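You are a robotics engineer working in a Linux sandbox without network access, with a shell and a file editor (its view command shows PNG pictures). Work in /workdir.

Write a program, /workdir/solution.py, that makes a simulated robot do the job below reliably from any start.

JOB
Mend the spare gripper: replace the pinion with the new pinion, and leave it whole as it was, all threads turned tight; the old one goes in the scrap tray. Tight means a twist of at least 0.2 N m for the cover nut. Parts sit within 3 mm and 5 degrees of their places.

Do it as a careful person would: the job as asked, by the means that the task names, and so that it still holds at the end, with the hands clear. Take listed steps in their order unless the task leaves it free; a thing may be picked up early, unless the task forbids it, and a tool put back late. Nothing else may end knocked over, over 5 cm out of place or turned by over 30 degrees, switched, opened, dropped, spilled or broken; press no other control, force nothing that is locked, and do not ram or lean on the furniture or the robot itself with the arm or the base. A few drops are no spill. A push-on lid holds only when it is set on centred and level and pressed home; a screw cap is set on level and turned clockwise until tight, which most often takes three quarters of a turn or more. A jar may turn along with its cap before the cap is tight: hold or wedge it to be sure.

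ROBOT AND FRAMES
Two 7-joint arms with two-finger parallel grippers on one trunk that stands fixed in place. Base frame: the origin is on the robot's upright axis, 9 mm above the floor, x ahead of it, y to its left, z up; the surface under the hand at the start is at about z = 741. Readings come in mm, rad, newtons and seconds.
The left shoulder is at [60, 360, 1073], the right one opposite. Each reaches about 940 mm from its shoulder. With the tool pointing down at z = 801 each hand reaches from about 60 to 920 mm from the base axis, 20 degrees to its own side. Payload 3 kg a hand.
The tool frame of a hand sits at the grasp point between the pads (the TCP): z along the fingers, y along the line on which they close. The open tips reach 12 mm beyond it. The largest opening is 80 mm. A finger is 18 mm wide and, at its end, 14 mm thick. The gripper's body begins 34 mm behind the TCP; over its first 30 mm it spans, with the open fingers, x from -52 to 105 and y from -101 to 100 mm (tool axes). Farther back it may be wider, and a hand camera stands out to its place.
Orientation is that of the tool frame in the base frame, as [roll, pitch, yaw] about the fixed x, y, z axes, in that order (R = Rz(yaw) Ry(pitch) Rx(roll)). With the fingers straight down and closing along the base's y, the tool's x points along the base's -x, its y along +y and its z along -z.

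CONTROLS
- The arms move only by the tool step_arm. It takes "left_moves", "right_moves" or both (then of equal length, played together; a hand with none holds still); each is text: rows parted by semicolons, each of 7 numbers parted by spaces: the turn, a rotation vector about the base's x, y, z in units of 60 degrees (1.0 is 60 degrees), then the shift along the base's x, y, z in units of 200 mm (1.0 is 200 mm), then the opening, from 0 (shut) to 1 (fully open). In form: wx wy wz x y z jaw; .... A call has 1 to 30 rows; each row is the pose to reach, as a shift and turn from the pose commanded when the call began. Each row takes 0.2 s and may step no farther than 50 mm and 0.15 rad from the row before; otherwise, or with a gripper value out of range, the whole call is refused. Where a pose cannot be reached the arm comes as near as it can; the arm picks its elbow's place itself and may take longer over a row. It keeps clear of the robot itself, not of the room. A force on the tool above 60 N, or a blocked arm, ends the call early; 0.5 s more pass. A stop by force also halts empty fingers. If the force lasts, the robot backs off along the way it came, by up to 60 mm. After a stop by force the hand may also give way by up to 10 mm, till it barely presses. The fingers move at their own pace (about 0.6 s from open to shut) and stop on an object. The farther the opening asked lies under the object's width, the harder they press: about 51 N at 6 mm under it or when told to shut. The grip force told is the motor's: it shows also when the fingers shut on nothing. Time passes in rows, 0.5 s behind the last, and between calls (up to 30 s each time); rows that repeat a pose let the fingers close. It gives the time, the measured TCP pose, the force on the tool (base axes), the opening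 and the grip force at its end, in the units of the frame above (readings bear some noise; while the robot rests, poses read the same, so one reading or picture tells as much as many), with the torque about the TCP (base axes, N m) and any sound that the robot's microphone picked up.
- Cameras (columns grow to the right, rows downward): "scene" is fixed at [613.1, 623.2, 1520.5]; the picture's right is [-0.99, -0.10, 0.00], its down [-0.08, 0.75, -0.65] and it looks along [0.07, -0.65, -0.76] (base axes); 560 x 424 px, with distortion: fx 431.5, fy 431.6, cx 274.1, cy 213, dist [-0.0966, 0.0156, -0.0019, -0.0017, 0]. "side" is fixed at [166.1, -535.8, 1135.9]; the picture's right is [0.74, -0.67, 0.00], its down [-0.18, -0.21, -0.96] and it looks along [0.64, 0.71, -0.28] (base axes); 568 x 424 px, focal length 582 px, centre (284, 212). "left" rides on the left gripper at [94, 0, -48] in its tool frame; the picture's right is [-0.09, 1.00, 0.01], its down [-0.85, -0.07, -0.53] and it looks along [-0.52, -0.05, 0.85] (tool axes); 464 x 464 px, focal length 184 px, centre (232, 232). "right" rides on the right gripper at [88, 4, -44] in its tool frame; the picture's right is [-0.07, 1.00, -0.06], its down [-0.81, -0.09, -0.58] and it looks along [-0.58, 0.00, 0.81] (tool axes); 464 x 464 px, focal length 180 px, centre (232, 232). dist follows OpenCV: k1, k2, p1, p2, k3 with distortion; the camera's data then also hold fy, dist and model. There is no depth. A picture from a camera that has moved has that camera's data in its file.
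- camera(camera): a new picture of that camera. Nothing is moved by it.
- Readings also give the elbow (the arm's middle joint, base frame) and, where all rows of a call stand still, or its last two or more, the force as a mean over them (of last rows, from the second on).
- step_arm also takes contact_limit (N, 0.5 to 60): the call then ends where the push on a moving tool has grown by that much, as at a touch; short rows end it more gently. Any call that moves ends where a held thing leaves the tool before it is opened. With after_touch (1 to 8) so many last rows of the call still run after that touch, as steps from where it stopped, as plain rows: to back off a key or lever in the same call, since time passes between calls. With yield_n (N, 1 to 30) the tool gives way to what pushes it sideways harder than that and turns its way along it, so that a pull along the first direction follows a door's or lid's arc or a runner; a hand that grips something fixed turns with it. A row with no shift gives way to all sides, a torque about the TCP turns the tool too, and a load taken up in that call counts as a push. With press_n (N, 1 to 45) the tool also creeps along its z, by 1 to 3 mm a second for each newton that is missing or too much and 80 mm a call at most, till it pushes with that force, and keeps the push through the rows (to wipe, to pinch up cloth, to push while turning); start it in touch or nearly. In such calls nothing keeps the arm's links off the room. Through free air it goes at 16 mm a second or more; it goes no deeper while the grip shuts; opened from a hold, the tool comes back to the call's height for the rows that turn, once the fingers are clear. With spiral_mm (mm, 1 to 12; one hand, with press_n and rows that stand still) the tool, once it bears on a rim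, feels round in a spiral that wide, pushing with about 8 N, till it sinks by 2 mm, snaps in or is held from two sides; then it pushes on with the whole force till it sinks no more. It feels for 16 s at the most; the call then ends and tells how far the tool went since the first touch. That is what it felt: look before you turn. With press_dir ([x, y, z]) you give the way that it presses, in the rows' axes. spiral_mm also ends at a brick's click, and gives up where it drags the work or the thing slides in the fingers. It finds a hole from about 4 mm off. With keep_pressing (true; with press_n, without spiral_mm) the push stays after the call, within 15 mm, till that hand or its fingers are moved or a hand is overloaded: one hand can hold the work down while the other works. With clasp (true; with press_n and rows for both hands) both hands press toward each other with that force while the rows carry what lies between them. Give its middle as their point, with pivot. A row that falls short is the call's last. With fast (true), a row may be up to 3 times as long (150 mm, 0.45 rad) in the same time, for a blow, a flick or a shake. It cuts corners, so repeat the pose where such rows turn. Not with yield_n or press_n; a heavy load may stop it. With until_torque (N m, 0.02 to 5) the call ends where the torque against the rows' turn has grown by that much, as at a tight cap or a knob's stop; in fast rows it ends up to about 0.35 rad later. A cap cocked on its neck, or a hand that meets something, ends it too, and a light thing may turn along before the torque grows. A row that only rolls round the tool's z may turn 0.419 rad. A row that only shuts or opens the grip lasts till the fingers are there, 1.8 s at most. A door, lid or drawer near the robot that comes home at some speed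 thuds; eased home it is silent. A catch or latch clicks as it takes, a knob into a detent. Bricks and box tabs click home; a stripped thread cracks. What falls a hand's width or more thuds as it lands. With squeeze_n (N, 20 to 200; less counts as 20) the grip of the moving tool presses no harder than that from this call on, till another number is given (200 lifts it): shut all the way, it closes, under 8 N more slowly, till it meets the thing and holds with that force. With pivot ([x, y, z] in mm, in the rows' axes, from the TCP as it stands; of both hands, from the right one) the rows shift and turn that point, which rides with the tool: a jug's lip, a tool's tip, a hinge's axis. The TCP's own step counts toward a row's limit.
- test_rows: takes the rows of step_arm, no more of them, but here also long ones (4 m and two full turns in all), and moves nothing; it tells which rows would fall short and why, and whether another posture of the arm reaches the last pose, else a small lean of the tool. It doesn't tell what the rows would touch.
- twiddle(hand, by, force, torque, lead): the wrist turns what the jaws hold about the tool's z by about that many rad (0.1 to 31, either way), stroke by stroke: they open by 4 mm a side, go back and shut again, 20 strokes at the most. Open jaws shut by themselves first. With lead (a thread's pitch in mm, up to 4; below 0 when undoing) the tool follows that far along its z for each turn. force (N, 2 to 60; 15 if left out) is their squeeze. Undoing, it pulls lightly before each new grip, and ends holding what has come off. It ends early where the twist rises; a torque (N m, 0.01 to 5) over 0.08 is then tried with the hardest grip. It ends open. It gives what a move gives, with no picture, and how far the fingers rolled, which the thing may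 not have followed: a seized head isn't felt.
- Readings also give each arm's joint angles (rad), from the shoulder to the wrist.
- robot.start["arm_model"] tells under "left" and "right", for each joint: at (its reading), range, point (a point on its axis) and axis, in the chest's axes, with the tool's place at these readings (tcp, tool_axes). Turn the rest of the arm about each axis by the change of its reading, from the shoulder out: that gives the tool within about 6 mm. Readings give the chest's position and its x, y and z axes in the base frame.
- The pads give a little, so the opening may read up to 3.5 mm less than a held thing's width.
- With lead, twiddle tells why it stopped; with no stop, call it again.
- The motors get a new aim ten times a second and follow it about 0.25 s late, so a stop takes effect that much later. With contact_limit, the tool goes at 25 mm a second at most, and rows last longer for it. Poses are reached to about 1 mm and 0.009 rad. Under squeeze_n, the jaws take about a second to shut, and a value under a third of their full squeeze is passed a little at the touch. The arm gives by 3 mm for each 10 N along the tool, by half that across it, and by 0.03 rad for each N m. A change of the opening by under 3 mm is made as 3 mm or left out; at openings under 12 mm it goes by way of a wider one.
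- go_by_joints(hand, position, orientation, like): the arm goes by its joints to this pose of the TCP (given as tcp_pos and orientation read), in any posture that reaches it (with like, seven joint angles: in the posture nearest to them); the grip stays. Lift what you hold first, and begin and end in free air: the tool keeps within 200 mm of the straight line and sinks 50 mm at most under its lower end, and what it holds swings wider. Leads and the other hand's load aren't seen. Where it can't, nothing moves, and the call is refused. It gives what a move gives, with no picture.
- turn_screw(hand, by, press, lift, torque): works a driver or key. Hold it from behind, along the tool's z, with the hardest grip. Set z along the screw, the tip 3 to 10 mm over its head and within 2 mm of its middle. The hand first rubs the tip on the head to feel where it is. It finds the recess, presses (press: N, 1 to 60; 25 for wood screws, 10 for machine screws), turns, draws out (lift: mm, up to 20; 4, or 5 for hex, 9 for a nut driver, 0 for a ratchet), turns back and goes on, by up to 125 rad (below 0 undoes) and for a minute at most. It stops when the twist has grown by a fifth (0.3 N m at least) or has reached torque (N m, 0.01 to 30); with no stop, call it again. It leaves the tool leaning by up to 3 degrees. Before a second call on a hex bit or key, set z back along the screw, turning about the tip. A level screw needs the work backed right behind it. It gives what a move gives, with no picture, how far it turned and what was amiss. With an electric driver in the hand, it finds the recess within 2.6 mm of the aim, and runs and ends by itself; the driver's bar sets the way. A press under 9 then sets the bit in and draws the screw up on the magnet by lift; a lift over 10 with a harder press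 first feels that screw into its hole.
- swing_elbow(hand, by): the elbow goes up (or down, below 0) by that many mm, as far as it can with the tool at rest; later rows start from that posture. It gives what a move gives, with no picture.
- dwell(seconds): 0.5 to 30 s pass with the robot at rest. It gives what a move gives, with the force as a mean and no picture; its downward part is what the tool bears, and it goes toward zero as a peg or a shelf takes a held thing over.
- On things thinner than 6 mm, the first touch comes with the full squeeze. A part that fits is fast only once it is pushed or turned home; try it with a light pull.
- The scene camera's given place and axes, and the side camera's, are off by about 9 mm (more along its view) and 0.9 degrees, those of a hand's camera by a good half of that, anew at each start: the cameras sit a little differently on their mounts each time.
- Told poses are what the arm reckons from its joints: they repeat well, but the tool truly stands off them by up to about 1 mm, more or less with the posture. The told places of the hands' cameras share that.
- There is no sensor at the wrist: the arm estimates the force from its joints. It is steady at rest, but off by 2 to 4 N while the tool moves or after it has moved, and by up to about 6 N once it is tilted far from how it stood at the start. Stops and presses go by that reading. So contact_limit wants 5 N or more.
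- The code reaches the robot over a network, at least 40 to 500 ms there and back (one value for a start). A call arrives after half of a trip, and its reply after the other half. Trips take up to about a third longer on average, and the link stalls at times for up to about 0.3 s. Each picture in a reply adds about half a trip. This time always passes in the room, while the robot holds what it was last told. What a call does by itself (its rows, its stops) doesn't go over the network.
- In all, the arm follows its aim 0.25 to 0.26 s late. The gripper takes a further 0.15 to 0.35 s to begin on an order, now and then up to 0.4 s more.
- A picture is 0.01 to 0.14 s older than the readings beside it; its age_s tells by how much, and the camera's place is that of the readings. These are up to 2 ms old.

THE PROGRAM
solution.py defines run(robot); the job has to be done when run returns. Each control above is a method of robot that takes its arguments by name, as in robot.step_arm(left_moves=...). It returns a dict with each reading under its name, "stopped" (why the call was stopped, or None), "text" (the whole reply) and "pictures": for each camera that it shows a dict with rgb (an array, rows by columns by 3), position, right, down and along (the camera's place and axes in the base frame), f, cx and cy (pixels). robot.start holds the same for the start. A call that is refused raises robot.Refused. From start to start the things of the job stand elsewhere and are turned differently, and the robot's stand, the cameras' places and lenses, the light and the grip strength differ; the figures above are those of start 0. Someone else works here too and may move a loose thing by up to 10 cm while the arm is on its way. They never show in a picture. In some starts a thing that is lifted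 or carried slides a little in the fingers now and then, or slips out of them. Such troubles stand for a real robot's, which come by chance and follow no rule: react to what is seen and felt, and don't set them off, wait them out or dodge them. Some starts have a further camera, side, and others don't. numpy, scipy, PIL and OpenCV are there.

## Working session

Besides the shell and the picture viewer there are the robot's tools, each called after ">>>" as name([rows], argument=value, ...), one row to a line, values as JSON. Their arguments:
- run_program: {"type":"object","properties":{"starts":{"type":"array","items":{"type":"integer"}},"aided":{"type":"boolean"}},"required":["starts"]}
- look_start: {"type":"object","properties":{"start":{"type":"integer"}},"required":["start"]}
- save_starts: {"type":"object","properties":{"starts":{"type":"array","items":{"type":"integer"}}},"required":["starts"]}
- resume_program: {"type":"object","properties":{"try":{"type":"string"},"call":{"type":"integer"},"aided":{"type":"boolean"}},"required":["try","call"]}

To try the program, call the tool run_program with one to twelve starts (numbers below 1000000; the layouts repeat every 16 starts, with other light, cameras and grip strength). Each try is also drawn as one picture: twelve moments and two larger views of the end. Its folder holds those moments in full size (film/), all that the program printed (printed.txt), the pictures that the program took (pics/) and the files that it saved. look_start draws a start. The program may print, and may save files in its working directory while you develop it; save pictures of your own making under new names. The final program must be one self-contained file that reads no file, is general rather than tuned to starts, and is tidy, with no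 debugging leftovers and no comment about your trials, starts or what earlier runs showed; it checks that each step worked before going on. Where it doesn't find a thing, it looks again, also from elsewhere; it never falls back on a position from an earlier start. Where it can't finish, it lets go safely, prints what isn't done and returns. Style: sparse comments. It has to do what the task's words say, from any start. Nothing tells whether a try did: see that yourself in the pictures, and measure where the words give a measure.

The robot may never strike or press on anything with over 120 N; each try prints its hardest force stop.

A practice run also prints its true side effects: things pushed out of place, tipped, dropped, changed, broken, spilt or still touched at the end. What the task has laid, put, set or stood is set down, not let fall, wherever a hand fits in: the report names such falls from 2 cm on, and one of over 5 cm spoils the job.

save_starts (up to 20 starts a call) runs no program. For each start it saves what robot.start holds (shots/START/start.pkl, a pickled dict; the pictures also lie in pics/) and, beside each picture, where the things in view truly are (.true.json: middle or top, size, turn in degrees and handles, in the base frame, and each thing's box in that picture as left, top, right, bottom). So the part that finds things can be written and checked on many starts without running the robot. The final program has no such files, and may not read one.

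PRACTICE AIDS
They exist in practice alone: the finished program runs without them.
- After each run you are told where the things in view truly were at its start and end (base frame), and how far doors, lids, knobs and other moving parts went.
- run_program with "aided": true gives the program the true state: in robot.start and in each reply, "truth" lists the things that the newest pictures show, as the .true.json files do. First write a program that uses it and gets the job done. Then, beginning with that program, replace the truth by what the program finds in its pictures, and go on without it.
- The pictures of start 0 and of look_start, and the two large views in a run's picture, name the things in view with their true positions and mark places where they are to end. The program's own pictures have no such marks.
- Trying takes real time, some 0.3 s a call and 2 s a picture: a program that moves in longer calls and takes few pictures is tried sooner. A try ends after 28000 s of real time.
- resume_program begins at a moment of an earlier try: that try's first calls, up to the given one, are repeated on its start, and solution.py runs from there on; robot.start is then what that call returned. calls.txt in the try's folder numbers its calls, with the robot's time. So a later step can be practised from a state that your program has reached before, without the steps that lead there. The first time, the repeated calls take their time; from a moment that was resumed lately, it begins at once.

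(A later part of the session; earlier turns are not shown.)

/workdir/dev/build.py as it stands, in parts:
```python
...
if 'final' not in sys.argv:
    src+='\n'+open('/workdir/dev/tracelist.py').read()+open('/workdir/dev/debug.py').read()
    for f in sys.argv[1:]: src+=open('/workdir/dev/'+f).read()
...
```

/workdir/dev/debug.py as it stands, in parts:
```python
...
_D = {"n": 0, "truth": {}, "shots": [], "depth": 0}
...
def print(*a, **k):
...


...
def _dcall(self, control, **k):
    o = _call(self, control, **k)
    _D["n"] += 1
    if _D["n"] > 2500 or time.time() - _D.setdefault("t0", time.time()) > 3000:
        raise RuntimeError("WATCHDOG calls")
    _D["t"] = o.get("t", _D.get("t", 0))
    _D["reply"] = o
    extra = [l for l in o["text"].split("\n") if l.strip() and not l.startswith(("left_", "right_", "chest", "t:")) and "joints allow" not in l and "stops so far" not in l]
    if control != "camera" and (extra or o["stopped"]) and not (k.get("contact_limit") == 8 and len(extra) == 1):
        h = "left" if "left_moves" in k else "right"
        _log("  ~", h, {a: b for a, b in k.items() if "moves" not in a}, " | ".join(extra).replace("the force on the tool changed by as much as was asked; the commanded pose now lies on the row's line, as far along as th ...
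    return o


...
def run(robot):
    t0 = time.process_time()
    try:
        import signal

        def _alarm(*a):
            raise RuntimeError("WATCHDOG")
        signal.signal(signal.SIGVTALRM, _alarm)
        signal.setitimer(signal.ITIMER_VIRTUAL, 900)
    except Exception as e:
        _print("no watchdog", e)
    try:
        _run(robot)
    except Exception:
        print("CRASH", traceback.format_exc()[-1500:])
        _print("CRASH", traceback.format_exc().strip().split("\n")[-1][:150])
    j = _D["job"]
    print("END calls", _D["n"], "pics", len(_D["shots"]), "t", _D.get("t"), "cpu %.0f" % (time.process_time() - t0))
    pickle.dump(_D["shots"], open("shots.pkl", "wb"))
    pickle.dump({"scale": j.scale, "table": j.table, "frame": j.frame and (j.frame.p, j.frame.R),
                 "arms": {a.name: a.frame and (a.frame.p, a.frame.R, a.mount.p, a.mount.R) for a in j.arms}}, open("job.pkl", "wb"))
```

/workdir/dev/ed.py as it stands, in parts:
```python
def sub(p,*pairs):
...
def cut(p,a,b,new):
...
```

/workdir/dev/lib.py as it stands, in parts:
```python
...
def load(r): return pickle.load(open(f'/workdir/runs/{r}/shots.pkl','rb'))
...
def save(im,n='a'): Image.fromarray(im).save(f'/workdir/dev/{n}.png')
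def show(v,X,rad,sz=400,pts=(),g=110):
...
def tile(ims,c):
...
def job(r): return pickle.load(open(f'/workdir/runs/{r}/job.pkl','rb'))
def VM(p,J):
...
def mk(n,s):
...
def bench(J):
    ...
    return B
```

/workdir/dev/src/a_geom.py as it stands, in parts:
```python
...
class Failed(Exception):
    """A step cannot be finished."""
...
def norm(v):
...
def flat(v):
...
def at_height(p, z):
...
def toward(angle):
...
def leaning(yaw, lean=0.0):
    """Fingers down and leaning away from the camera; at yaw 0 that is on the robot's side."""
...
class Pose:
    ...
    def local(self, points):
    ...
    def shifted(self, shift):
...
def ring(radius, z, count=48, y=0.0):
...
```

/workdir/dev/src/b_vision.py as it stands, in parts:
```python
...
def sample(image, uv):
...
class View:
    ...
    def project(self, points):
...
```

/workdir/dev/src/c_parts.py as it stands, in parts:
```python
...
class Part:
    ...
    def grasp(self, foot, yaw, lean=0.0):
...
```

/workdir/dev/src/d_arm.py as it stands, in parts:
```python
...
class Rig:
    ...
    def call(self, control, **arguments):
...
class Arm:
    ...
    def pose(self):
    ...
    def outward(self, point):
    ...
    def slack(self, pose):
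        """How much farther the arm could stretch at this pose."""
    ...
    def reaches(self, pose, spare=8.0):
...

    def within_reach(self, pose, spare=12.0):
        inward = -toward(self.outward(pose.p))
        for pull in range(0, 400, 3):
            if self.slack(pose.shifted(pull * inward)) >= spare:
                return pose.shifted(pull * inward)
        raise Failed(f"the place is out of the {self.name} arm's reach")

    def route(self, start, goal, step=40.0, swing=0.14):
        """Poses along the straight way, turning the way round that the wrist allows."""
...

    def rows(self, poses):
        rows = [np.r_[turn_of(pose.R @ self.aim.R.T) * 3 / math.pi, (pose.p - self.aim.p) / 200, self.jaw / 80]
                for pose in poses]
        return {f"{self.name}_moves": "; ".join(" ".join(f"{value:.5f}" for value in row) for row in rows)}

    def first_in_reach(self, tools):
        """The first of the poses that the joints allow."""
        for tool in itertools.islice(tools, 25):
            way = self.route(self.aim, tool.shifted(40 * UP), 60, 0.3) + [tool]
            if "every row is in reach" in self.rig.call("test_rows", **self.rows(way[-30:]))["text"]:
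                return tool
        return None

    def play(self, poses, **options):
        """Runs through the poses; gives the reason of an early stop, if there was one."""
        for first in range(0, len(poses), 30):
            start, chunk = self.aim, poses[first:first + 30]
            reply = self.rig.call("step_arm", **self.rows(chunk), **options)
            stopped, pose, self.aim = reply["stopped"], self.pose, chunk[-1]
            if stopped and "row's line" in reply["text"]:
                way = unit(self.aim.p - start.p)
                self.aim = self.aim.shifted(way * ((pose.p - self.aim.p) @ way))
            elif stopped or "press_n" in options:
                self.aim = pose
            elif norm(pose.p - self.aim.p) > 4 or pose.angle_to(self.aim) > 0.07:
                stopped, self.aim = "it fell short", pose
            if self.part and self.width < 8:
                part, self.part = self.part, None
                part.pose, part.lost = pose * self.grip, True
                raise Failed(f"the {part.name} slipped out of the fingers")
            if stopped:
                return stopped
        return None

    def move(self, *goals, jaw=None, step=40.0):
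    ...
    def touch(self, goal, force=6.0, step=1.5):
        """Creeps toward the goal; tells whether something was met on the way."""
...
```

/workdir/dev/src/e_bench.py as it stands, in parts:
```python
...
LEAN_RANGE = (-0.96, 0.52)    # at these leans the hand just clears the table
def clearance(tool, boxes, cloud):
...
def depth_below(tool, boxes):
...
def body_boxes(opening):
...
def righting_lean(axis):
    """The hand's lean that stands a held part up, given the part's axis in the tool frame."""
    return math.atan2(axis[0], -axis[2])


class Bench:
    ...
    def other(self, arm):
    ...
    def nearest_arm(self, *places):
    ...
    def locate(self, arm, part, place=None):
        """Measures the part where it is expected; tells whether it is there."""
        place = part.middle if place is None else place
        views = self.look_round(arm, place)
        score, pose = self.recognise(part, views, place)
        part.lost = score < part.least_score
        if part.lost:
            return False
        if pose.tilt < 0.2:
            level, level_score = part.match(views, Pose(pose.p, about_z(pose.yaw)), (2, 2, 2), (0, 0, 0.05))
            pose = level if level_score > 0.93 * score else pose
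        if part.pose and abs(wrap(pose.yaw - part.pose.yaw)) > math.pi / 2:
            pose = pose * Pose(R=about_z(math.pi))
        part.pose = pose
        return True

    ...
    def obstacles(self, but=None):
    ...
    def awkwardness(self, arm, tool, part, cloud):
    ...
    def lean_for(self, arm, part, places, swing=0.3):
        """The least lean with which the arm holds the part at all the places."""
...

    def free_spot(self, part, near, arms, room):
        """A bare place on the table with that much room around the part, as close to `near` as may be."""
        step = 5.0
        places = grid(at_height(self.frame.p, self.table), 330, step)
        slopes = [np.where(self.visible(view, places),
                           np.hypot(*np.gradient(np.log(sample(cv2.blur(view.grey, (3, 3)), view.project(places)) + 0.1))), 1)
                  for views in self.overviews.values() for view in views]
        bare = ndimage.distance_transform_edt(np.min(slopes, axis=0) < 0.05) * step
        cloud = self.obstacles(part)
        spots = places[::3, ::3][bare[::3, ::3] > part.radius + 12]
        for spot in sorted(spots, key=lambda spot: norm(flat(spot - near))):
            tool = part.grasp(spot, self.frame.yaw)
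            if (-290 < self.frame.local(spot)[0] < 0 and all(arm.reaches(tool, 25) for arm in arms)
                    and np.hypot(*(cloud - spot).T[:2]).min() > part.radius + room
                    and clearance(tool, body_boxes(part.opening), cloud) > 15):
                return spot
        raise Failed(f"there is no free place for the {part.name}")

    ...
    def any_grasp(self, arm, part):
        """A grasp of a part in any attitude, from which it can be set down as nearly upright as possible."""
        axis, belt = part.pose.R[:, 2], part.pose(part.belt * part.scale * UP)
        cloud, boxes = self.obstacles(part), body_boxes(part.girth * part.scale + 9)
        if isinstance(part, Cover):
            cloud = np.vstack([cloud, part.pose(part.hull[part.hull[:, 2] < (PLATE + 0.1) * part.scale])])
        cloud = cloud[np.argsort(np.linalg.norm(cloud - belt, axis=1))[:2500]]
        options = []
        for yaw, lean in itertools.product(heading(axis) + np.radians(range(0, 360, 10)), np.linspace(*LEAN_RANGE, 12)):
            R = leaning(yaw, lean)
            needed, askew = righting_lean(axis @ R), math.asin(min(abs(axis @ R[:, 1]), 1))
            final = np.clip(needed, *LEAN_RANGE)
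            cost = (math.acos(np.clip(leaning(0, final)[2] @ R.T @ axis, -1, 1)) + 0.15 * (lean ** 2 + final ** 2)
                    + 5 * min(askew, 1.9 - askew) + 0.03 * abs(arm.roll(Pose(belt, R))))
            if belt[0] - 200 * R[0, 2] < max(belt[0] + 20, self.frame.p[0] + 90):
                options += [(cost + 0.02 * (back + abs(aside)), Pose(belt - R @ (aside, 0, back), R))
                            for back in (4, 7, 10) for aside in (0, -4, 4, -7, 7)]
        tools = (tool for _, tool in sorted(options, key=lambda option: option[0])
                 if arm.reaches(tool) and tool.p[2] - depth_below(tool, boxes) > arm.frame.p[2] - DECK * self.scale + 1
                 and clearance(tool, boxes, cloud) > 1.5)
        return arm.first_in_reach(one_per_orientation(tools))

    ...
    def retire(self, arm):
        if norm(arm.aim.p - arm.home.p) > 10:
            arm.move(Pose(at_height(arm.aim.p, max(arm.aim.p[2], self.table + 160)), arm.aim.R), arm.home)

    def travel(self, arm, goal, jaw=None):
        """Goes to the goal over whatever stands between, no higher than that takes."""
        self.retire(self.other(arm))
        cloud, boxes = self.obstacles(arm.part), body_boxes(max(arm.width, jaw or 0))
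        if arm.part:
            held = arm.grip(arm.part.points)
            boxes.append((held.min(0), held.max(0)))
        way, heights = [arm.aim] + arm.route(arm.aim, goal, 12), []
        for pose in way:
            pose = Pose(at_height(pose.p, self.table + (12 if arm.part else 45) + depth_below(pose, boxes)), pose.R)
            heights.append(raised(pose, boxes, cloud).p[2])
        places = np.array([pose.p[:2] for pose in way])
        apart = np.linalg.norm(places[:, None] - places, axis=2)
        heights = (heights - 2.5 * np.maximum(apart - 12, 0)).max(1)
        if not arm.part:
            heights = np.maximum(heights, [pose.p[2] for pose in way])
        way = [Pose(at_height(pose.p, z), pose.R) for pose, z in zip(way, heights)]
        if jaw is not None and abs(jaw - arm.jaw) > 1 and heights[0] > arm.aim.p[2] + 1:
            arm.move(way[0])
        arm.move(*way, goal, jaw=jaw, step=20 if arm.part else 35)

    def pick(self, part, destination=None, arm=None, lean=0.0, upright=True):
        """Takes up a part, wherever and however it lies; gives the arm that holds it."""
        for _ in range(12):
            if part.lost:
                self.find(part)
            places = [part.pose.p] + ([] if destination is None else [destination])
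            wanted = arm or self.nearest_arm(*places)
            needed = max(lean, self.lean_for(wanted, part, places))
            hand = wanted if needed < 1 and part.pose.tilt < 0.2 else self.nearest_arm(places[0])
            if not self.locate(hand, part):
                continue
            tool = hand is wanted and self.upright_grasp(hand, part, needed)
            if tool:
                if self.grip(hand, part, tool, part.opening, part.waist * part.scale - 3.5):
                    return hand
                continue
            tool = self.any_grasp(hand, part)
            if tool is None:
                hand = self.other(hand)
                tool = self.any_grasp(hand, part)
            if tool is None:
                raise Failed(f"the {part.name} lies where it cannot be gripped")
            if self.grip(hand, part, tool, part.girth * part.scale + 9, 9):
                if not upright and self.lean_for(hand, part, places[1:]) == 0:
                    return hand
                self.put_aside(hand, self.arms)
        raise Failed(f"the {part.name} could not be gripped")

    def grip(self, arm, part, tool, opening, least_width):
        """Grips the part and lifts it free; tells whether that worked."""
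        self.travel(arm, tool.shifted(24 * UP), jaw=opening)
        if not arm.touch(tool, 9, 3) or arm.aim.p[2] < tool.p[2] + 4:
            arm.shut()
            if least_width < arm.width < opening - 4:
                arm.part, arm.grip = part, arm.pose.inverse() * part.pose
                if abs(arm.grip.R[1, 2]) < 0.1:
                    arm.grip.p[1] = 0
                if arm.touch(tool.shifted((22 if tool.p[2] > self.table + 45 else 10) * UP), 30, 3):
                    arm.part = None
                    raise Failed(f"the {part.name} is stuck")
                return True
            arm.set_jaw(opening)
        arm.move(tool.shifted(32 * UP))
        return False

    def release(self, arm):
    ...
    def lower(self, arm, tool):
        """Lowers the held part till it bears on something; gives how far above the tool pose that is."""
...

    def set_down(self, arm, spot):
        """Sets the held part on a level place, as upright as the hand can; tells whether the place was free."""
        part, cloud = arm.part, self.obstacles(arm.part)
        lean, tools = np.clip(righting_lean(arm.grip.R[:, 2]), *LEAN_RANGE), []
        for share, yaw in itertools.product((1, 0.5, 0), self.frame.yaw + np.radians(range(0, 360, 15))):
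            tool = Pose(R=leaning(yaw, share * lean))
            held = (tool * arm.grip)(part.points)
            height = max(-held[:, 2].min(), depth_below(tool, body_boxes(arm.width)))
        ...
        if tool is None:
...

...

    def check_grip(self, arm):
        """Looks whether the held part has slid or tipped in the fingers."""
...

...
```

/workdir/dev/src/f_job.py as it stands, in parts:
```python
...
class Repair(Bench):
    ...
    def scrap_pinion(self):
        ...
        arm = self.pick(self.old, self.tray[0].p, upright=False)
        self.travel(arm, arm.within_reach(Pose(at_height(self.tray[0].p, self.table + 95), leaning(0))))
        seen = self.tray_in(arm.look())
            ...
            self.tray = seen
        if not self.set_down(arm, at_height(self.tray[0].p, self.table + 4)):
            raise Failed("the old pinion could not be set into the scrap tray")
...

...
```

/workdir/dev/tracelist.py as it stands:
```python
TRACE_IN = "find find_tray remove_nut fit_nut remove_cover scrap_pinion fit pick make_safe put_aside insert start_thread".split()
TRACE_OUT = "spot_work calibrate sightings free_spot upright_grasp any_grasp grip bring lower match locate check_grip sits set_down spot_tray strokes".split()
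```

```bash
cd /workdir/dev; cp -r src src_v2; cat > e1.py <<'E'
from ed import *
sub('d_arm.py',
('''    def within_reach(self''','''    def sways(self, pose):
        """Tells whether the hand leans so far sideways that the elbow would swing out."""
        return abs(pose.R[:, 2] @ toward(self.outward(pose.p) + math.pi / 2)) > 0.27

    def within_reach(self'''),
('''    def rows(self, poses):''','''    def upright_route(self, goal, step, swing=0.14):
        """The way to the goal on which the hand leans only at the ends."""
        first, last = (self.within_reach(Pose(pose.p, leaning(pose.yaw)), 4) for pose in (self.aim, goal))
        legs = ((self.aim, first), (first, last), (last, goal))
        return [pose for leg in legs for pose in self.route(*leg, step, swing)]

    def rows(self, poses):'''),
('''way = self.route(self.aim, tool.shifted(40 * UP), 60, 0.3) + [tool]''','''way = self.upright_route(tool.shifted(20 * UP), 60, 0.3) + [tool]
            way = [self.within_reach(pose, 4) for pose in way[-30:]]'''),
('''**self.rows(way[-30:]))''','''**self.rows(way))'''),
('''            if self.part and self.width < 8:''','''            if stopped and "blocked" in stopped:
                self.rig.call("swing_elbow", hand=self.name, by=150)
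            if self.part and self.width < 8:'''))
sub('e_bench.py',
('math.atan2(axis[0], -axis[2])','math.atan2(-axis[0], -axis[2])'),
('pose = level if level_score > 0.93 * score else pose','pose = level if level_score > 0.93 * score or pose.tilt * part.radius < 1.7 else pose'),
('''    def free_spot(self, part, near, arms, room):
        """A bare place on the table with that much room around the part, as close to `near` as may be."""
        step = 5.0
''','''    def free_spot(self, arm, lean, arms):
        """The nearest bare place on the table that the arms reach, with room for the held part and the leaning hand."""
        part, step = arm.part, 5.0
'''),
('''        for spot in sorted(spots, key=lambda spot: norm(flat(spot - near))):
            tool = part.grasp(spot, self.frame.yaw)
            if (-290 < self.frame.local(spot)[0] < 0 and all(arm.reaches(tool, 25) for arm in arms)
                    and np.hypot(*(cloud - spot).T[:2]).min() > part.radius + room
                    and clearance(tool, body_boxes(part.opening), cloud) > 15):
                return spot
''','''        for spot in sorted(spots, key=lambda spot: norm(flat(spot - arm.aim.p))):
            tools = part.grasp(spot, self.frame.yaw), part.grasp(spot, arm.outward(spot), lean)
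            if (-290 < self.frame.local(spot)[0] < 0 and arm.reaches(tools[1], 25)
                    and all(25 < each.slack(tools[0]) < 370 for each in arms)
                    and np.hypot(*(cloud - spot).T[:2]).min() > part.radius + 45
                    and all(clearance(tool, body_boxes(part.opening), cloud) > 15 for tool in tools)):
                return spot
'''),
('''            if belt[0] - 200 * R[0, 2] < max(belt[0] + 20, self.frame.p[0] + 90):''',
 '''            if not arm.sways(Pose(belt, R)) and belt[0] - 200 * R[0, 2] < max(belt[0] + 20, self.frame.p[0] + 90):'''),
('''            arm.move(Pose(at_height(arm.aim.p, max(arm.aim.p[2], self.table + 160)), arm.aim.R), arm.home)''',
 '''            arm.move(Pose(at_height(arm.aim.p, max(arm.aim.p[2], self.table + 160)), leaning(arm.aim.yaw)), arm.home)'''),
('[arm.aim] + arm.route(arm.aim, goal, 12), []','[arm.aim] + arm.upright_route(goal, 12), []'),
('''            hand = wanted if needed < 1 and part.pose.tilt < 0.2 else self.nearest_arm(places[0])
''','''            able = needed < 1 and (part.pose.tilt < 0.2 or self.lean_for(wanted, part, places[:1]) == 0)
            hand = wanted if able else self.nearest_arm(places[0])
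'''),
('''            tool = self.any_grasp(hand, part)
            if tool is None:
                hand = self.other(hand)
                tool = self.any_grasp(hand, part)
            if tool is None:
                raise Failed(f"the {part.name} lies where it cannot be gripped")
            if self.grip(hand, part, tool, part.girth * part.scale + 9, 9):
                if not upright and self.lean_for(hand, part, places[1:]) == 0:
                    return hand
                self.put_aside(hand, self.arms)
''','''            tool = self.any_grasp(hand, part)
            if tool is None:
                hand = self.other(hand)
                tool = self.any_grasp(hand, part)
            if tool is None:
                self.draw_out(self.nearest_arm(places[0]), part)
            elif self.grip(hand, part, tool, part.girth * part.scale + 9, 9):
                if not upright and self.lean_for(hand, part, places[1:]) < 1:
                    return hand
                self.put_aside(hand, arm or self.nearest_arm(places[-1]))
'''),
('''    def grip(self, arm, part, tool''','''    def draw_out(self, arm, part):
        """Draws a part out of a tight corner under the tips of the shut fingers."""
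        heights, cloud, boxes = part.pose(part.hull)[:, 2], self.obstacles(part), body_boxes(0)
        cloud, top = cloud[cloud[:, 2] > heights.min() + 3], at_height(part.middle, heights.max() + 12)
        ways = sorted(ring(1, 0, 8) @ self.frame.R.T, key=lambda way: -np.hypot(*(cloud - top - 50 * way).T[:2]).min())
        asides = [0 * UP] + [size * way for size in (7, 13, 19) for way in ways]
        for aside, way, yaw in itertools.product(asides, ways[:3], (0, 1.57, -1.57)):
            tool = Pose(top + aside, leaning(self.frame.yaw + yaw))
            if arm.reaches(tool) and all(clearance(tool.shifted(way * gone), boxes, cloud) > 2 for gone in (0, 25, 50)):
                self.travel(arm, tool.shifted(12 * UP), jaw=0)
                arm.touch(tool.shifted(-4 * UP))
                arm.play(arm.route(arm.aim, arm.aim.shifted(50 * way), 4), press_n=7, press_dir=[0, 0, -1])
                arm.move(arm.aim.shifted(32 * UP))
                part.pose = part.pose.shifted(50 * way)
                return
        raise Failed(f"the {part.name} lies where it cannot be gripped")

    def grip(self, arm, part, tool'''))
cut('e_bench.py','    def set_down(self, arm, spot):','    def check_grip','''    def set_down(self, arm, spot, wanted):
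        """Sets the held part on a level place, with the hand as near the wanted lean as it can be."""
        part, cloud, tools = arm.part, self.obstacles(arm.part), []
        for lean, yaw in itertools.product((wanted, -0.7, -0.35, 0, 0.2, 0.4), np.radians(range(0, 360, 15))):
            tool = Pose(R=leaning(self.frame.yaw + yaw, lean))
            held = (tool * arm.grip)(part.points)
            height = max(-held[:, 2].min(), depth_below(tool, body_boxes(arm.width)))
            tool = tool.shifted(spot - flat(held.mean(0)) + height * UP)
            if not arm.sways(tool):
                tools.append((self.awkwardness(arm, tool, part, cloud) + 20 * abs(lean - wanted), tool))
        tool = arm.first_in_reach(tool for cost, tool in sorted(tools, key=lambda option: option[0]) if cost < 50)
        if tool is None:
            return False
        self.travel(arm, tool.shifted(16 * UP))
        if self.lower(arm, tool) > 10:
            return False
        self.release(arm)
        return True

    def put_aside(self, arm, *others):
        """Sets the held part down nearby, as upright as the hand can, where the other arms reach it too."""
        part, lean = arm.part, np.clip(righting_lean(arm.grip.R[:, 2]), *LEAN_RANGE)
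        for _ in range(4):
            spot = self.free_spot(arm, lean, (arm, *others))
            if self.set_down(arm, spot, lean):
                return
            self.bumps.append(spot + ring(10, 10, 6))
        raise Failed(f"the {part.name} could not be set down")

''')
sub('f_job.py',
('''        self.travel(arm, arm.within_reach(Pose(at_height(self.tray''','''        lean = righting_lean(arm.aim.R[2])
        self.travel(arm, arm.within_reach(Pose(at_height(self.tray'''),
('at_height(self.tray[0].p, self.table + 4)):','at_height(self.tray[0].p, self.table + 4), lean):'))
E
python e1.py
python - <<'E'
s=open('/workdir/dev/debug.py').read()
s=s.replace('''    _D["reply"] = o
''','''    _D["reply"] = o
    if "left_elbow" in o:
        _D.setdefault("path", []).append([_D["n"]] + [v for h in ("left", "right") for key in ("tcp_pos", "orientation", "joint angles", "elbow") for v in o[h + "_" + key]])
''')
s=s.replace('''    pickle.dump(_D["shots"]''','''    P = np.array(_D["path"])
    np.save("path.npy", P)
    print("ELBOW left ymax %.0f (frame y %.0f) at call %d, right ymin %.0f; lowest %.0f %.0f" % (P[:, 15].max(), j.frame.p[1] if j.frame else 0, P[P[:, 15].argmax(), 0], P[:, 31].min(), P[:, 16].min(), P[:, 32].min()))
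    pickle.dump(_D["shots"]''')
open('/workdir/dev/debug.py','w').write(s)
s=open('/workdir/dev/tracelist.py').read().replace('put_aside','put_aside draw_out')
open('/workdir/dev/tracelist.py','w').write(s)
E
python build.py x_let.py; cat t7.py | head -50
```

```text
1622 lines
from lib import *
ims=[]
for r in sys.argv[1:]:
    S=load(r);J=job(r);s=J['scale']
    for i,sh in enumerate(S):
        if not sh['part']: continue
        v=VM(sh,J);p=mk(sh['part'],s);g=Pose(*sh['grip']);p.pose=v.tool*g
        ims.append(show(v,p.middle,70 if sh['part']=='cover' else 32,220,wpts(p,v)))
save(tile(ims,8))
```

>>> run_program(starts=[33,34,35,36,39,42,43], aided=true)

```text
start 33: the program ran to its end; ended at 1786 s after 812 calls; force stops 0; side effects: none; picture: runs/023_start33/film.png
truly, at the start (base frame, mm): new pinion middle [379.0, -340.0, 757.0], turned 132.0 degrees; gear cover middle [645.0, -155.0, 814.0], turned -96.0 degrees; cover nut middle [650.0, -105.0, 818.0], turned -179.0 degrees; cover nut middle [640.0, -204.0, 817.0], turned -96.0 degrees; scrap tray inside top [732.0, 120.0, 750.0], turned -97.0 degrees
truly, at the end (base frame, mm): new pinion middle [645.0, -154.0, 802.0], turned 143.0 degrees; gear cover middle [646.0, -155.0, 814.0], turned -96.0 degrees; cover nut middle [650.0, -105.0, 817.0], turned -55.0 degrees; cover nut middle [640.0, -204.0, 817.0], turned 22.0 degrees; pinion middle [733.0, 120.0, 761.0], turned -96.0 degrees; scrap tray inside top [732.0, 120.0, 750.0], turned -97.0 degrees
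X let fall right cover nut [  -5.  -117.1  -21.3]
Trouble: test drop
X let fall old pinion [-0.3 -0.   8.7]
Trouble: test drop
X let fall right cover nut [ -2.7 -85.2  19.9]
Trouble: test drop
The gripper is mended.

start 34: the program ran to its end; ended at 1454 s after 693 calls; force stops 0; side effects: none; picture: runs/023_start34/film.png
truly, at the start (base frame, mm): new pinion middle [612.0, -257.0, 762.0], turned 148.0 degrees; gear cover middle [641.0, -30.0, 817.0], turned -85.0 degrees; cover nut middle [637.0, 17.0, 821.0], turned -116.0 degrees; cover nut middle [645.0, -78.0, 821.0], turned -78.0 degrees; scrap tray inside top [623.0, 233.0, 755.0], turned -105.0 degrees; scrap tray middle [623.0, 233.0, 765.0], turned -105.0 degrees
truly, at the end (base frame, mm): new pinion middle [641.0, -31.0, 805.0], turned 155.0 degrees; gear cover middle [641.0, -31.0, 817.0], turned -85.0 degrees; cover nut middle [637.0, 17.0, 820.0], turned -139.0 degrees; cover nut middle [645.0, -78.0, 820.0], turned -108.0 degrees; pinion middle [625.0, 233.0, 766.0], turned -85.0 degrees; scrap tray inside top [623.0, 233.0, 755.0], turned -105.0 degrees; scrap tray middle [623.0, 233.0, 765.0], turned -105.0 degrees
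X let fall left cover nut [-53.7 122.8 -22. ]
Trouble: test drop
X let fall cover [-22.7   4.   24.1]
Trouble: test drop
X let fall right cover nut [-96.5 -56.4   0.7]
Trouble: test drop
The gripper is mended.

start 35: the program ran to its end; ended at 1558 s after 709 calls; force stops 0; side effects: none; picture: runs/023_start35/film.png
truly, at the start (base frame, mm): new pinion middle [842.0, -313.0, 765.0], turned 180.0 degrees; gear cover middle [697.0, -84.0, 828.0], turned -90.0 degrees; cover nut middle [697.0, -29.0, 833.0], turned 106.0 degrees; cover nut middle [696.0, -139.0, 831.0], turned -90.0 degrees; scrap tray inside top [680.0, 144.0, 757.0], turned -54.0 degrees; scrap tray middle [680.0, 144.0, 766.0], turned -54.0 degrees
truly, at the end (base frame, mm): new pinion middle [697.0, -84.0, 814.0], turned -178.0 degrees; gear cover middle [697.0, -84.0, 828.0], turned -91.0 degrees; cover nut middle [697.0, -29.0, 831.0], turned -38.0 degrees; cover nut middle [696.0, -139.0, 831.0], turned -126.0 degrees; pinion middle [680.0, 138.0, 771.0], turned -125.0 degrees; scrap tray inside top [680.0, 143.0, 757.0], turned -54.0 degrees
X let fall left cover nut [-98.6 155.3 -35.3]
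Trouble: test drop
X let fall cover [-78.5 -79.5  13.1]
Trouble: test drop
X let fall old pinion [-2.7 34.2 24.5]
Trouble: test drop
The gripper is mended.

start 36: the program ran to its end; ended at 646 s after 311 calls; force stops 0; side effects: none; picture: runs/023_start36/film.png
truly, at the start (base frame, mm): new pinion middle [742.0, -132.0, 760.0], turned -56.0 degrees; gear cover middle [657.0, 19.0, 819.0], turned -88.0 degrees; cover nut middle [655.0, 71.0, 823.0], turned -88.0 degrees; cover nut middle [658.0, -33.0, 825.0], turned -141.0 degrees; scrap tray inside top [572.0, 173.0, 753.0], turned -73.0 degrees; scrap tray middle [572.0, 173.0, 762.0], turned -73.0 degrees; gripper leaflet middle [887.0, 143.0, 888.0], turned -76.0 degrees
truly, at the end (base frame, mm): 
X let fall left cover nut [-101.5   59.6    0.2]
Trouble: test drop
Trouble: the left cover nut lies where it cannot be gripped
Trouble: the left cover nut lies where it cannot be gripped
Trouble: the left cover nut lies where it cannot be gripped
Trouble: the left cover nut lies where it cannot be gripped
Not done: take off the left cover nut, take off the cover, scrap the old pinion, fit the new pinion, fit the cover, tighten the right cover nut, tighten the left cover nut

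start 39: the program ran to its end; ended at 2067 s after 920 calls; force stops 0; side effects: none; picture: runs/023_start39/film.png
truly, at the start (base frame, mm): new pinion middle [531.0, -232.0, 753.0], turned -109.0 degrees; gear cover middle [728.0, -81.0, 810.0], turned -96.0 degrees; cover nut middle [733.0, -31.0, 814.0], turned -96.0 degrees; cover nut middle [722.0, -132.0, 815.0], turned -77.0 degrees; scrap tray inside top [757.0, 117.0, 745.0], turned -84.0 degrees; scrap tray middle [757.0, 117.0, 754.0], turned -84.0 degrees
truly, at the end (base frame, mm): new pinion middle [728.0, -81.0, 798.0], turned -127.0 degrees; gear cover middle [727.0, -81.0, 810.0], turned -96.0 degrees; cover nut middle [733.0, -31.0, 814.0], turned -85.0 degrees; cover nut middle [722.0, -132.0, 814.0], turned -109.0 degrees; pinion middle [757.0, 117.0, 759.0], turned 137.0 degrees; scrap tray inside top [757.0, 117.0, 745.0], turned -84.0 degrees
Trouble: the cover slipped out of the fingers
X let fall old pinion [ 0.8 84.6 22.9]
Trouble: test drop
Trouble: the new pinion slipped out of the fingers
X let fall right cover nut [ -1.3 -89.7  19.1]
Trouble: test drop
Trouble: the right cover nut slipped out of the fingers
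Trouble: the right cover nut slipped out of the fingers
X let fall left cover nut [-54.6 109.1  -6.3]
Trouble: test drop
The gripper is mended.

start 42: the program ran to its end; ended at 1535 s after 762 calls; force stops 0; side effects: none; picture: runs/023_start42/film.png
truly, at the start (base frame, mm): new pinion middle [754.0, -375.0, 767.0], turned 178.0 degrees; gear cover middle [753.0, -95.0, 828.0], turned -92.0 degrees; cover nut middle [754.0, -41.0, 832.0], turned -92.0 degrees; cover nut middle [751.0, -149.0, 832.0], turned -92.0 degrees; scrap tray inside top [859.0, 134.0, 759.0], turned -69.0 degrees; scrap tray middle [859.0, 134.0, 769.0], turned -69.0 degrees
truly, at the end (base frame, mm): new pinion middle [753.0, -95.0, 815.0], turned 179.0 degrees; gear cover middle [752.0, -94.0, 828.0], turned -92.0 degrees; cover nut middle [754.0, -41.0, 832.0], turned 115.0 degrees; cover nut middle [751.0, -149.0, 832.0], turned 13.0 degrees; pinion middle [859.0, 133.0, 771.0], turned -92.0 degrees; scrap tray inside top [859.0, 134.0, 759.0], turned -69.0 degrees
X let fall left cover nut [-39.1 105.3  10.3]
Trouble: test drop
X let fall right cover nut [  0.5 -54.2  22.4]
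Trouble: test drop
X let fall left cover nut [-15.4  96.7  20.5]
Trouble: test drop
The gripper is mended.

start 43: the program ran to its end; ended at 1569 s after 669 calls; force stops 0; side effects: none; picture: runs/023_start43/film.png
truly, at the start (base frame, mm): new pinion middle [583.0, -98.0, 771.0], turned 105.0 degrees; gear cover middle [637.0, 15.0, 829.0], turned -91.0 degrees; cover nut middle [637.0, 66.0, 832.0], turned -91.0 degrees; cover nut middle [636.0, -36.0, 832.0], turned -91.0 degrees; scrap tray inside top [659.0, 293.0, 764.0], turned -113.0 degrees; scrap tray middle [659.0, 293.0, 773.0], turned -113.0 degrees
truly, at the end (base frame, mm): new pinion middle [637.0, 15.0, 816.0], turned 59.0 degrees; gear cover middle [637.0, 15.0, 829.0], turned -91.0 degrees; cover nut middle [637.0, 66.0, 832.0], turned -33.0 degrees; cover nut middle [636.0, -36.0, 832.0], turned -25.0 degrees; pinion middle [661.0, 294.0, 775.0], turned -91.0 degrees; scrap tray inside top [659.0, 293.0, 764.0], turned -113.0 degrees; scrap tray middle [659.0, 293.0, 773.0], turned -113.0 degrees
X let fall new pinion [-29.2 -64.1  21.8]
Trouble: test drop
X let fall cover [-49.   -0.5  22.7]
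Trouble: test drop
X let fall right cover nut [ -0.2 -50.8  23.6]
Trouble: test drop
The gripper is mended.
```

```bash
cd /workdir; grep -h ELBOW runs/023*/log.txt; grep -c draw_out runs/023*/log.txt; cut -c1-220 runs/023_start36/log.txt | grep -v "< match" | grep -B22 -m1 "cannot be gripped"; cut -c1-220 runs/023_start34/log.txt | grep -v "< match" | grep -A22 -m1 "draw_out"; cut -c1-200 runs/023_start33/log.txt | grep -v "< match" | sed -n '/X let fall right cover nut . -2.7/,$p' | head -70
```

```text
ELBOW left ymax 506 (frame y -155) at call 19, right ymin -653; lowest 1144 1074
ELBOW left ymax 551 (frame y -30) at call 207, right ymin -610; lowest 1202 1178
ELBOW left ymax 435 (frame y -84) at call 22, right ymin -574; lowest 1151 1108
ELBOW left ymax 564 (frame y 19) at call 294, right ymin -377; lowest 1211 1189
ELBOW left ymax 444 (frame y -82) at call 19, right ymin -435; lowest 1108 1083
ELBOW left ymax 438 (frame y -95) at call 19, right ymin -566; lowest 1096 1093
ELBOW left ymax 479 (frame y 15) at call 269, right ymin -573; lowest 1226 1217
runs/023_start33/log.txt:0
runs/023_start34/log.txt:0
runs/023_start35/log.txt:0
runs/023_start36/log.txt:8
runs/023_start39/log.txt:0
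runs/023_start42/log.txt:0
runs/023_start43/log.txt:0
 134   < sits left cover nut, P([655.3  70.9 813.6] [0.  0.  1.7]), 8.80 = True
 134   < strokes left, left cover nut, [655.3  70.9 813.6] = [0, -1.65, 0.75]
 237   > put_aside left t=503
 237    < free_spot left, -0.00, [left] = [476.6  79.  747.5]
 238       ~ left {} every row is in reach None F None T None w None
X let fall left cover nut [-101.5   59.6    0.2]
 239     ! set_down Failed('test drop')
 239    ! put_aside Failed('test drop')
 239   ! remove_nut Failed('test drop')
Trouble: test drop
 239  > make_safe  t=506
 245  > remove_nut 1 t=513
 245   > find left cover nut t=513
 253    < sightings left cover nut, [V26, V27, V28, V29], arr = [[576.5  72.  755.6]]
 261    < locate left, left cover nut, [576.5  72.  755.6] = True
 261   < sits left cover nut, P([655.3  70.9 813.6] [0.  0.  1.7]), 8.80 = False
 261   > pick left cover nut t=554
 269    < locate left, left cover nut = True
 269    < upright_grasp left, left cover nut, 0.00 = None
 269    < any_grasp left, left cover nut = None
 269    < any_grasp right, left cover nut = None
 269    > draw_out left, left cover nut t=568
 269     ! draw_out Failed('the left cover nut lies where it cannot be gripped')
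X let fall right cover nut [ -2.7 -85.2  19.9]
 464     ! bring Failed('test drop')
 464    ! start_thread Failed('test drop')
 464   ! fit_nut Failed('test drop')
Trouble: test drop
 464  > make_safe  t=1082
 467  > fit_nut -1 t=1087
 467   > find right cover nut t=1087
 469      TRUE V109 cover nut [621, -355, 754] y24 t180
 475    < sightings right cover nut, [V109, V110, V111, V112], arr = [[ 621.2 -355.6  754.2]]
 481    < locate right, right cover nut, [ 621.2 -355.6  754.2] = True
 481   < sits right cover nut, P([ 640.  -204.6  810.1] [ 0.  0. -6.]), 8.80 = False
 481   > start_thread right, right cover nut, [ 640.  -204.6  810.1] t=1129
 481    < strokes right, right cover nut, [ 640.  -204.6  810.1] = [0, -0.94, 1.46]
 481    > pick right cover nut, [ 640.  -204.6  810.1], right, 0 t=1129
 487     < locate right, right cover nut = True
 487     < upright_grasp right, right cover nut, 0 = None
 488        ~ right {} every row is in reach None F None T None w None
 488     < any_grasp right, right cover nut = P([ 620.4 -355.7  763.7] [   0.   -29.8 -174.8])
 492     < grip right, right cover nut, P([ 620.4 -355.7  763.7] [   0.   -29.8 -174.8]), 36.07, 9 = True
 492     > put_aside right, right t=1153
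 492      < free_spot right, -0.96, [right, right] = [ 615.1 -380.   746.7]
 493         ~ right {} right hand would fall short: row 14, 15, 16, 17, 18, 19 (row 14: joint 1, 3, 7 at its end (1 is at the shoulder); short by 3.0 mm and 2.601 rad; another posture of the arm reac
 494         ~ right {} right hand would fall short: row 13, 14, 15, 16, 17, 18, 19 (row 13: joint 1, 3, 7 at its end (1 is at the shoulder); short by 3.0 mm and 2.653 rad; another posture of the arm 
 495         ~ right {} every row is in reach None F None T None w None
 498          ~ right {'contact_limit': 6.0} stopped in row 14 (right hand): touch [624.1, -378.0, 762.7] F [1.1, -2.6, -1.2] T [0.49, 0.33, -0.17] w 25.4
 498       < lower right, P([ 623.9 -378.6  764.1] [-0.  55.   9.2]) = -1.39
 500      < set_down right, [ 615.1 -380.   746.7], -0.96 = True
 503        TRUE V119 cover nut [645, -373, 754] y-1 t0
 507     < locate right, right cover nut = True
 507     < upright_grasp right, right cover nut, 0 = P([ 644.6 -373.4  763.4] [ 0.   0.  -5.8])
 511     < grip right, right cover nut, P([ 644.6 -373.4  763.4] [ 0.   0.  -5.8]), 35.07, 23.57 = True
 511    < pick  = right
 513        TRUE V122 cover nut [640, -204, 835] y82 t0 rel[-1.2  0.   9.6]
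 513     < check_grip right = None
 513    < bring right, P([ 640.  -204.6  815.7] [0. 0. 0.]), 12, 1.31 = P([ 639.9 -204.8  832.4] [-0.3 -0.2 77.6])
 514       ~ right {'contact_limit': 6.0} stopped in row 12 (right hand): touch [639.5, -205.0, 832.6] F [2.2, -3.0, -0.3] T [0.65, 0.35, -0.3] w 25.9
 514    < lower right, P([ 639.9 -204.8  832.4] [-0.3 -0.2 77.6]) = 0.21
 518   < strokes right, right cover nut, [ 640.  -204.6  810.1] = [0, -0.94, 1.46]
TWIST [-0.01]
TWIST [0.0]
TWIST [-0.01]
TWIST [-0.02]
TWIST [0.01]
TWIST [-0.01]
TWIST [-0.02]
TWIST [-0.07]
TWIST [-0.03]
TWIST [0.0]
TWIST [-0.25]
TWIST [0.37, 0.52, 0.5, 0.37]
TWIST [0.24, 0.34, 0.28, 0.25]
 650      TRUE V123 cover nut [640, -204, 817] y22 t0
 654   < locate right, right cover nut = True
 654   < sits right cover nut, P([ 640.  -204.6  810.1] [ 0.  0. -6.]), 2.50 = True
 654  > fit_nut 1 t=1470
 654   < sits left cover nut, P([ 650.5 -105.   810.1] [ 0.  0. -6.]), 8.80 = False
 654   > start_thread right, left cover nut, [ 650.5 -105.   810.1] t=1470
 654    < strokes right, left cover nut, [ 650.5 -105.   810.1] = [0, -0.79, 1.61]
 654    > pick left cover nut, [ 650.5 -105.   810.1], right, 0 t=1470
 660     < locate right, left cover nut = True
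 660     < upright_grasp right, left cover nut, 0 = P([615.3  40.  763.2] [ 0.   0.  -5.8])
 664     < grip right, left cover nut, P([615.3  40.  763.2] [ 0.   0.  -5.8]), 35.07, 23.57 = True
 664    < pick  = right
 666        TRUE V129 cover nut [651, -105, 836] y16 t0 rel[-0.3 -0.1  9. ]
 666     < check_grip right = None
 666    < bring right, P([ 650.5 -105.   815.7] [0. 0. 0.]), 12, 1.46 = P([ 650.6 -105.1  832.4] [ 0.2 -0.1 76.6])
 667       ~ right {'contact_limit': 6.0} stopped in row 10 (right hand): touch [650.2, -104.8, 832.4] F [3.0, -0.7, -0.4] T [0.33, 0.41, -0.04] w 25.9
 667    < lower right, P([ 650.6 -105.1  832.4] [ 0.2 -0.1 76.6]) = -0.01
 671   < strokes right, left cover nut, [ 650.5 -105.   810.1] = [0, -0.79, 1.61]
```

View /workdir/runs/023_start36/film.png

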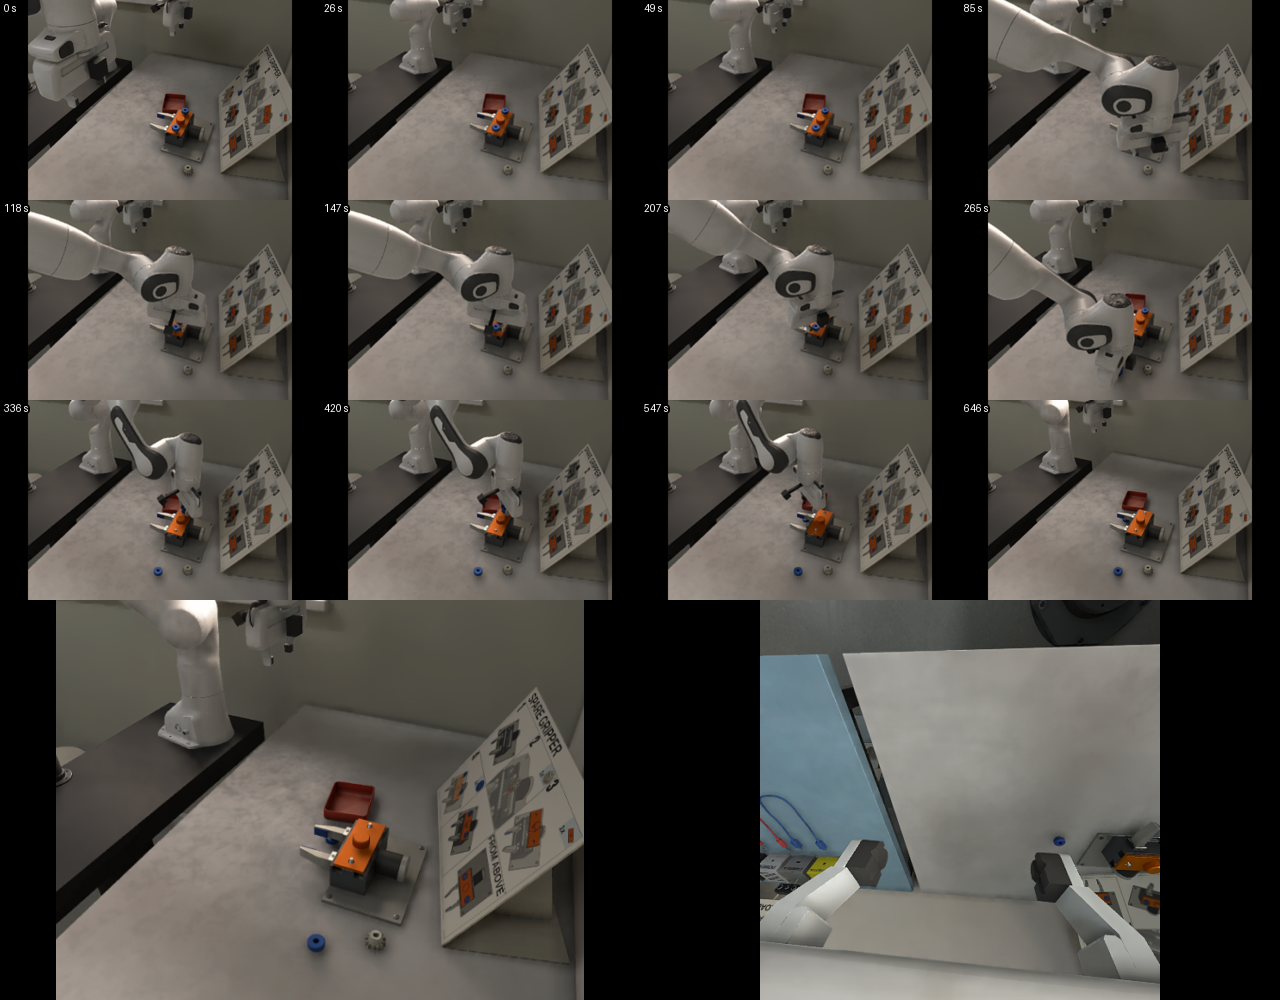

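```bash
cd /workdir/dev; grep -n "match" ../runs/023_start36/log.txt | tail -4; grep -n spot_tray ../runs/023_start36/log.txt; cat > t8.py <<'E'
from lib import *
r='023_start36';J=job(r);B=bench(J);s=J['scale'];S=load(r)
nut=mk('nut',s);cov=mk('cover',s);cov.pose=B.frame;cov.lost=False
nut.pose=Pose((576.5,72,747.5));nut.lost=False
B.parts=[nut,cov]
print(B.frame.local(nut.pose.p),s)
heights, cloud, boxes = nut.pose(nut.hull)[:, 2], B.obstacles(nut), body_boxes(0)
top=at_height(nut.middle, heights.max() + 12)
for a in (7,13,19,22):
    tool=Pose(top+a*B.frame.R[:,1],leaning(B.frame.yaw))
    print(a,[round(clearance(tool,[b],cloud),1) for b in boxes])
ims=[show(VM(S[i],J),B.frame((-70,30,-40)),75,400,B.fixture[B.frame.local(B.fixture)[:,2]>-12]) for i in (-1,-2,-3,-4,26,27)]
save(tile(ims,3))
E
OMP_NUM_THREADS=1 python t8.py
```

```text
61: 269     < match  = [P([576.   73.  764.3] [-5.  -3.  -2.8]), 0.63]
75: 281     < match  = [P([575.8  72.3 764.1] [   5.3   -1.  -129.7]), 0.62]
89: 293     < match  = [P([576.5  72.2 764.9] [-3.5 -1.1 10. ]), 0.63]
103: 307     < match  = [P([575.8  72.5 764.1] [-4.7 -2.1 10.4]), 0.65]
6:  42   < spot_tray  = [P([571.6 174.1 767.5] [ 0.   0.  16.6]), [51.6 59.8]]
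7:  44   < spot_tray  = [P([573.5 172.3 767.5] [ 0.   0.  16.7]), [49.9 60.3]]
[-78.5   55.37 -60.1 ] 1.0018325415198897
7 [10.3, 14.3, 0.3, 19.3, 0.0, 17.3, 1.3, 7.0]
13 [10.3, 20.3, 6.3, 25.3, 0.0, 23.3, 1.3, 7.0]
19 [10.3, 26.3, 12.3, 31.3, 5.3, 29.3, 1.3, 7.0]
22 [10.3, 29.3, 15.3, 34.3, 8.3, 32.3, 2.6, 7.0]
```

View /workdir/dev/a.png

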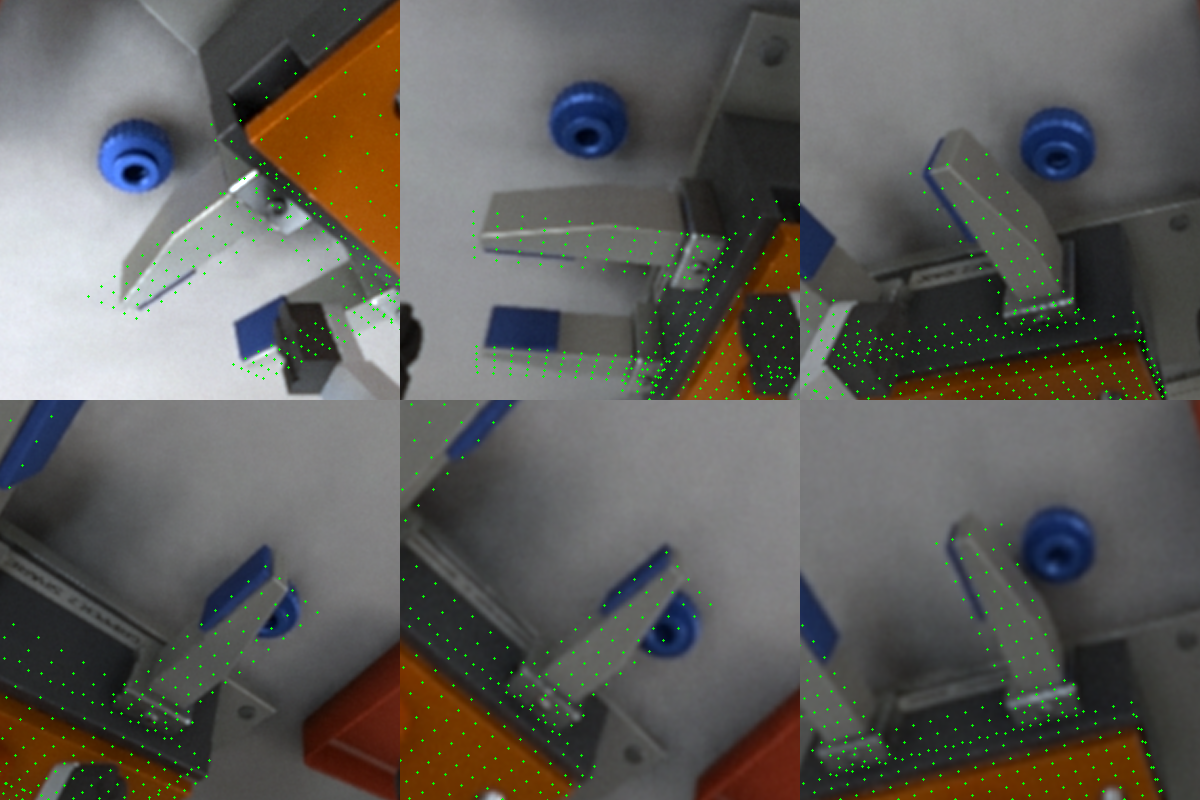

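```bash
cd /workdir/dev; cat > t9.py <<'E'
from lib import *
ims=[]
for r in ['023_start36','023_start33','023_start35','023_start42']:
    J=job(r);B=bench(J);s=J['scale'];S=load(r)
    for i in (3,4,7):
        v=VM(S[i],J);F=B.arms[0].frame
        xs,ys=np.meshgrid(np.arange(-120,-20,.25),np.arange(-70,70,.25))
        P=F(np.dstack([xs,-ys,np.full_like(xs,float(sys.argv[1]))])*s)
        im=np.clip(sample(v.rgb,v.project(P))*130,0,255).astype(np.uint8)
        im[::40,::3]=(0,255,0);im[::3,::40]=(0,255,0); im[280]=(255,0,0)
        ims.append(im)
save(tile(ims[:4]+ims[4:12:2],4))
E
OMP_NUM_THREADS=1 python t9.py -11
```

```text
(no output)
```

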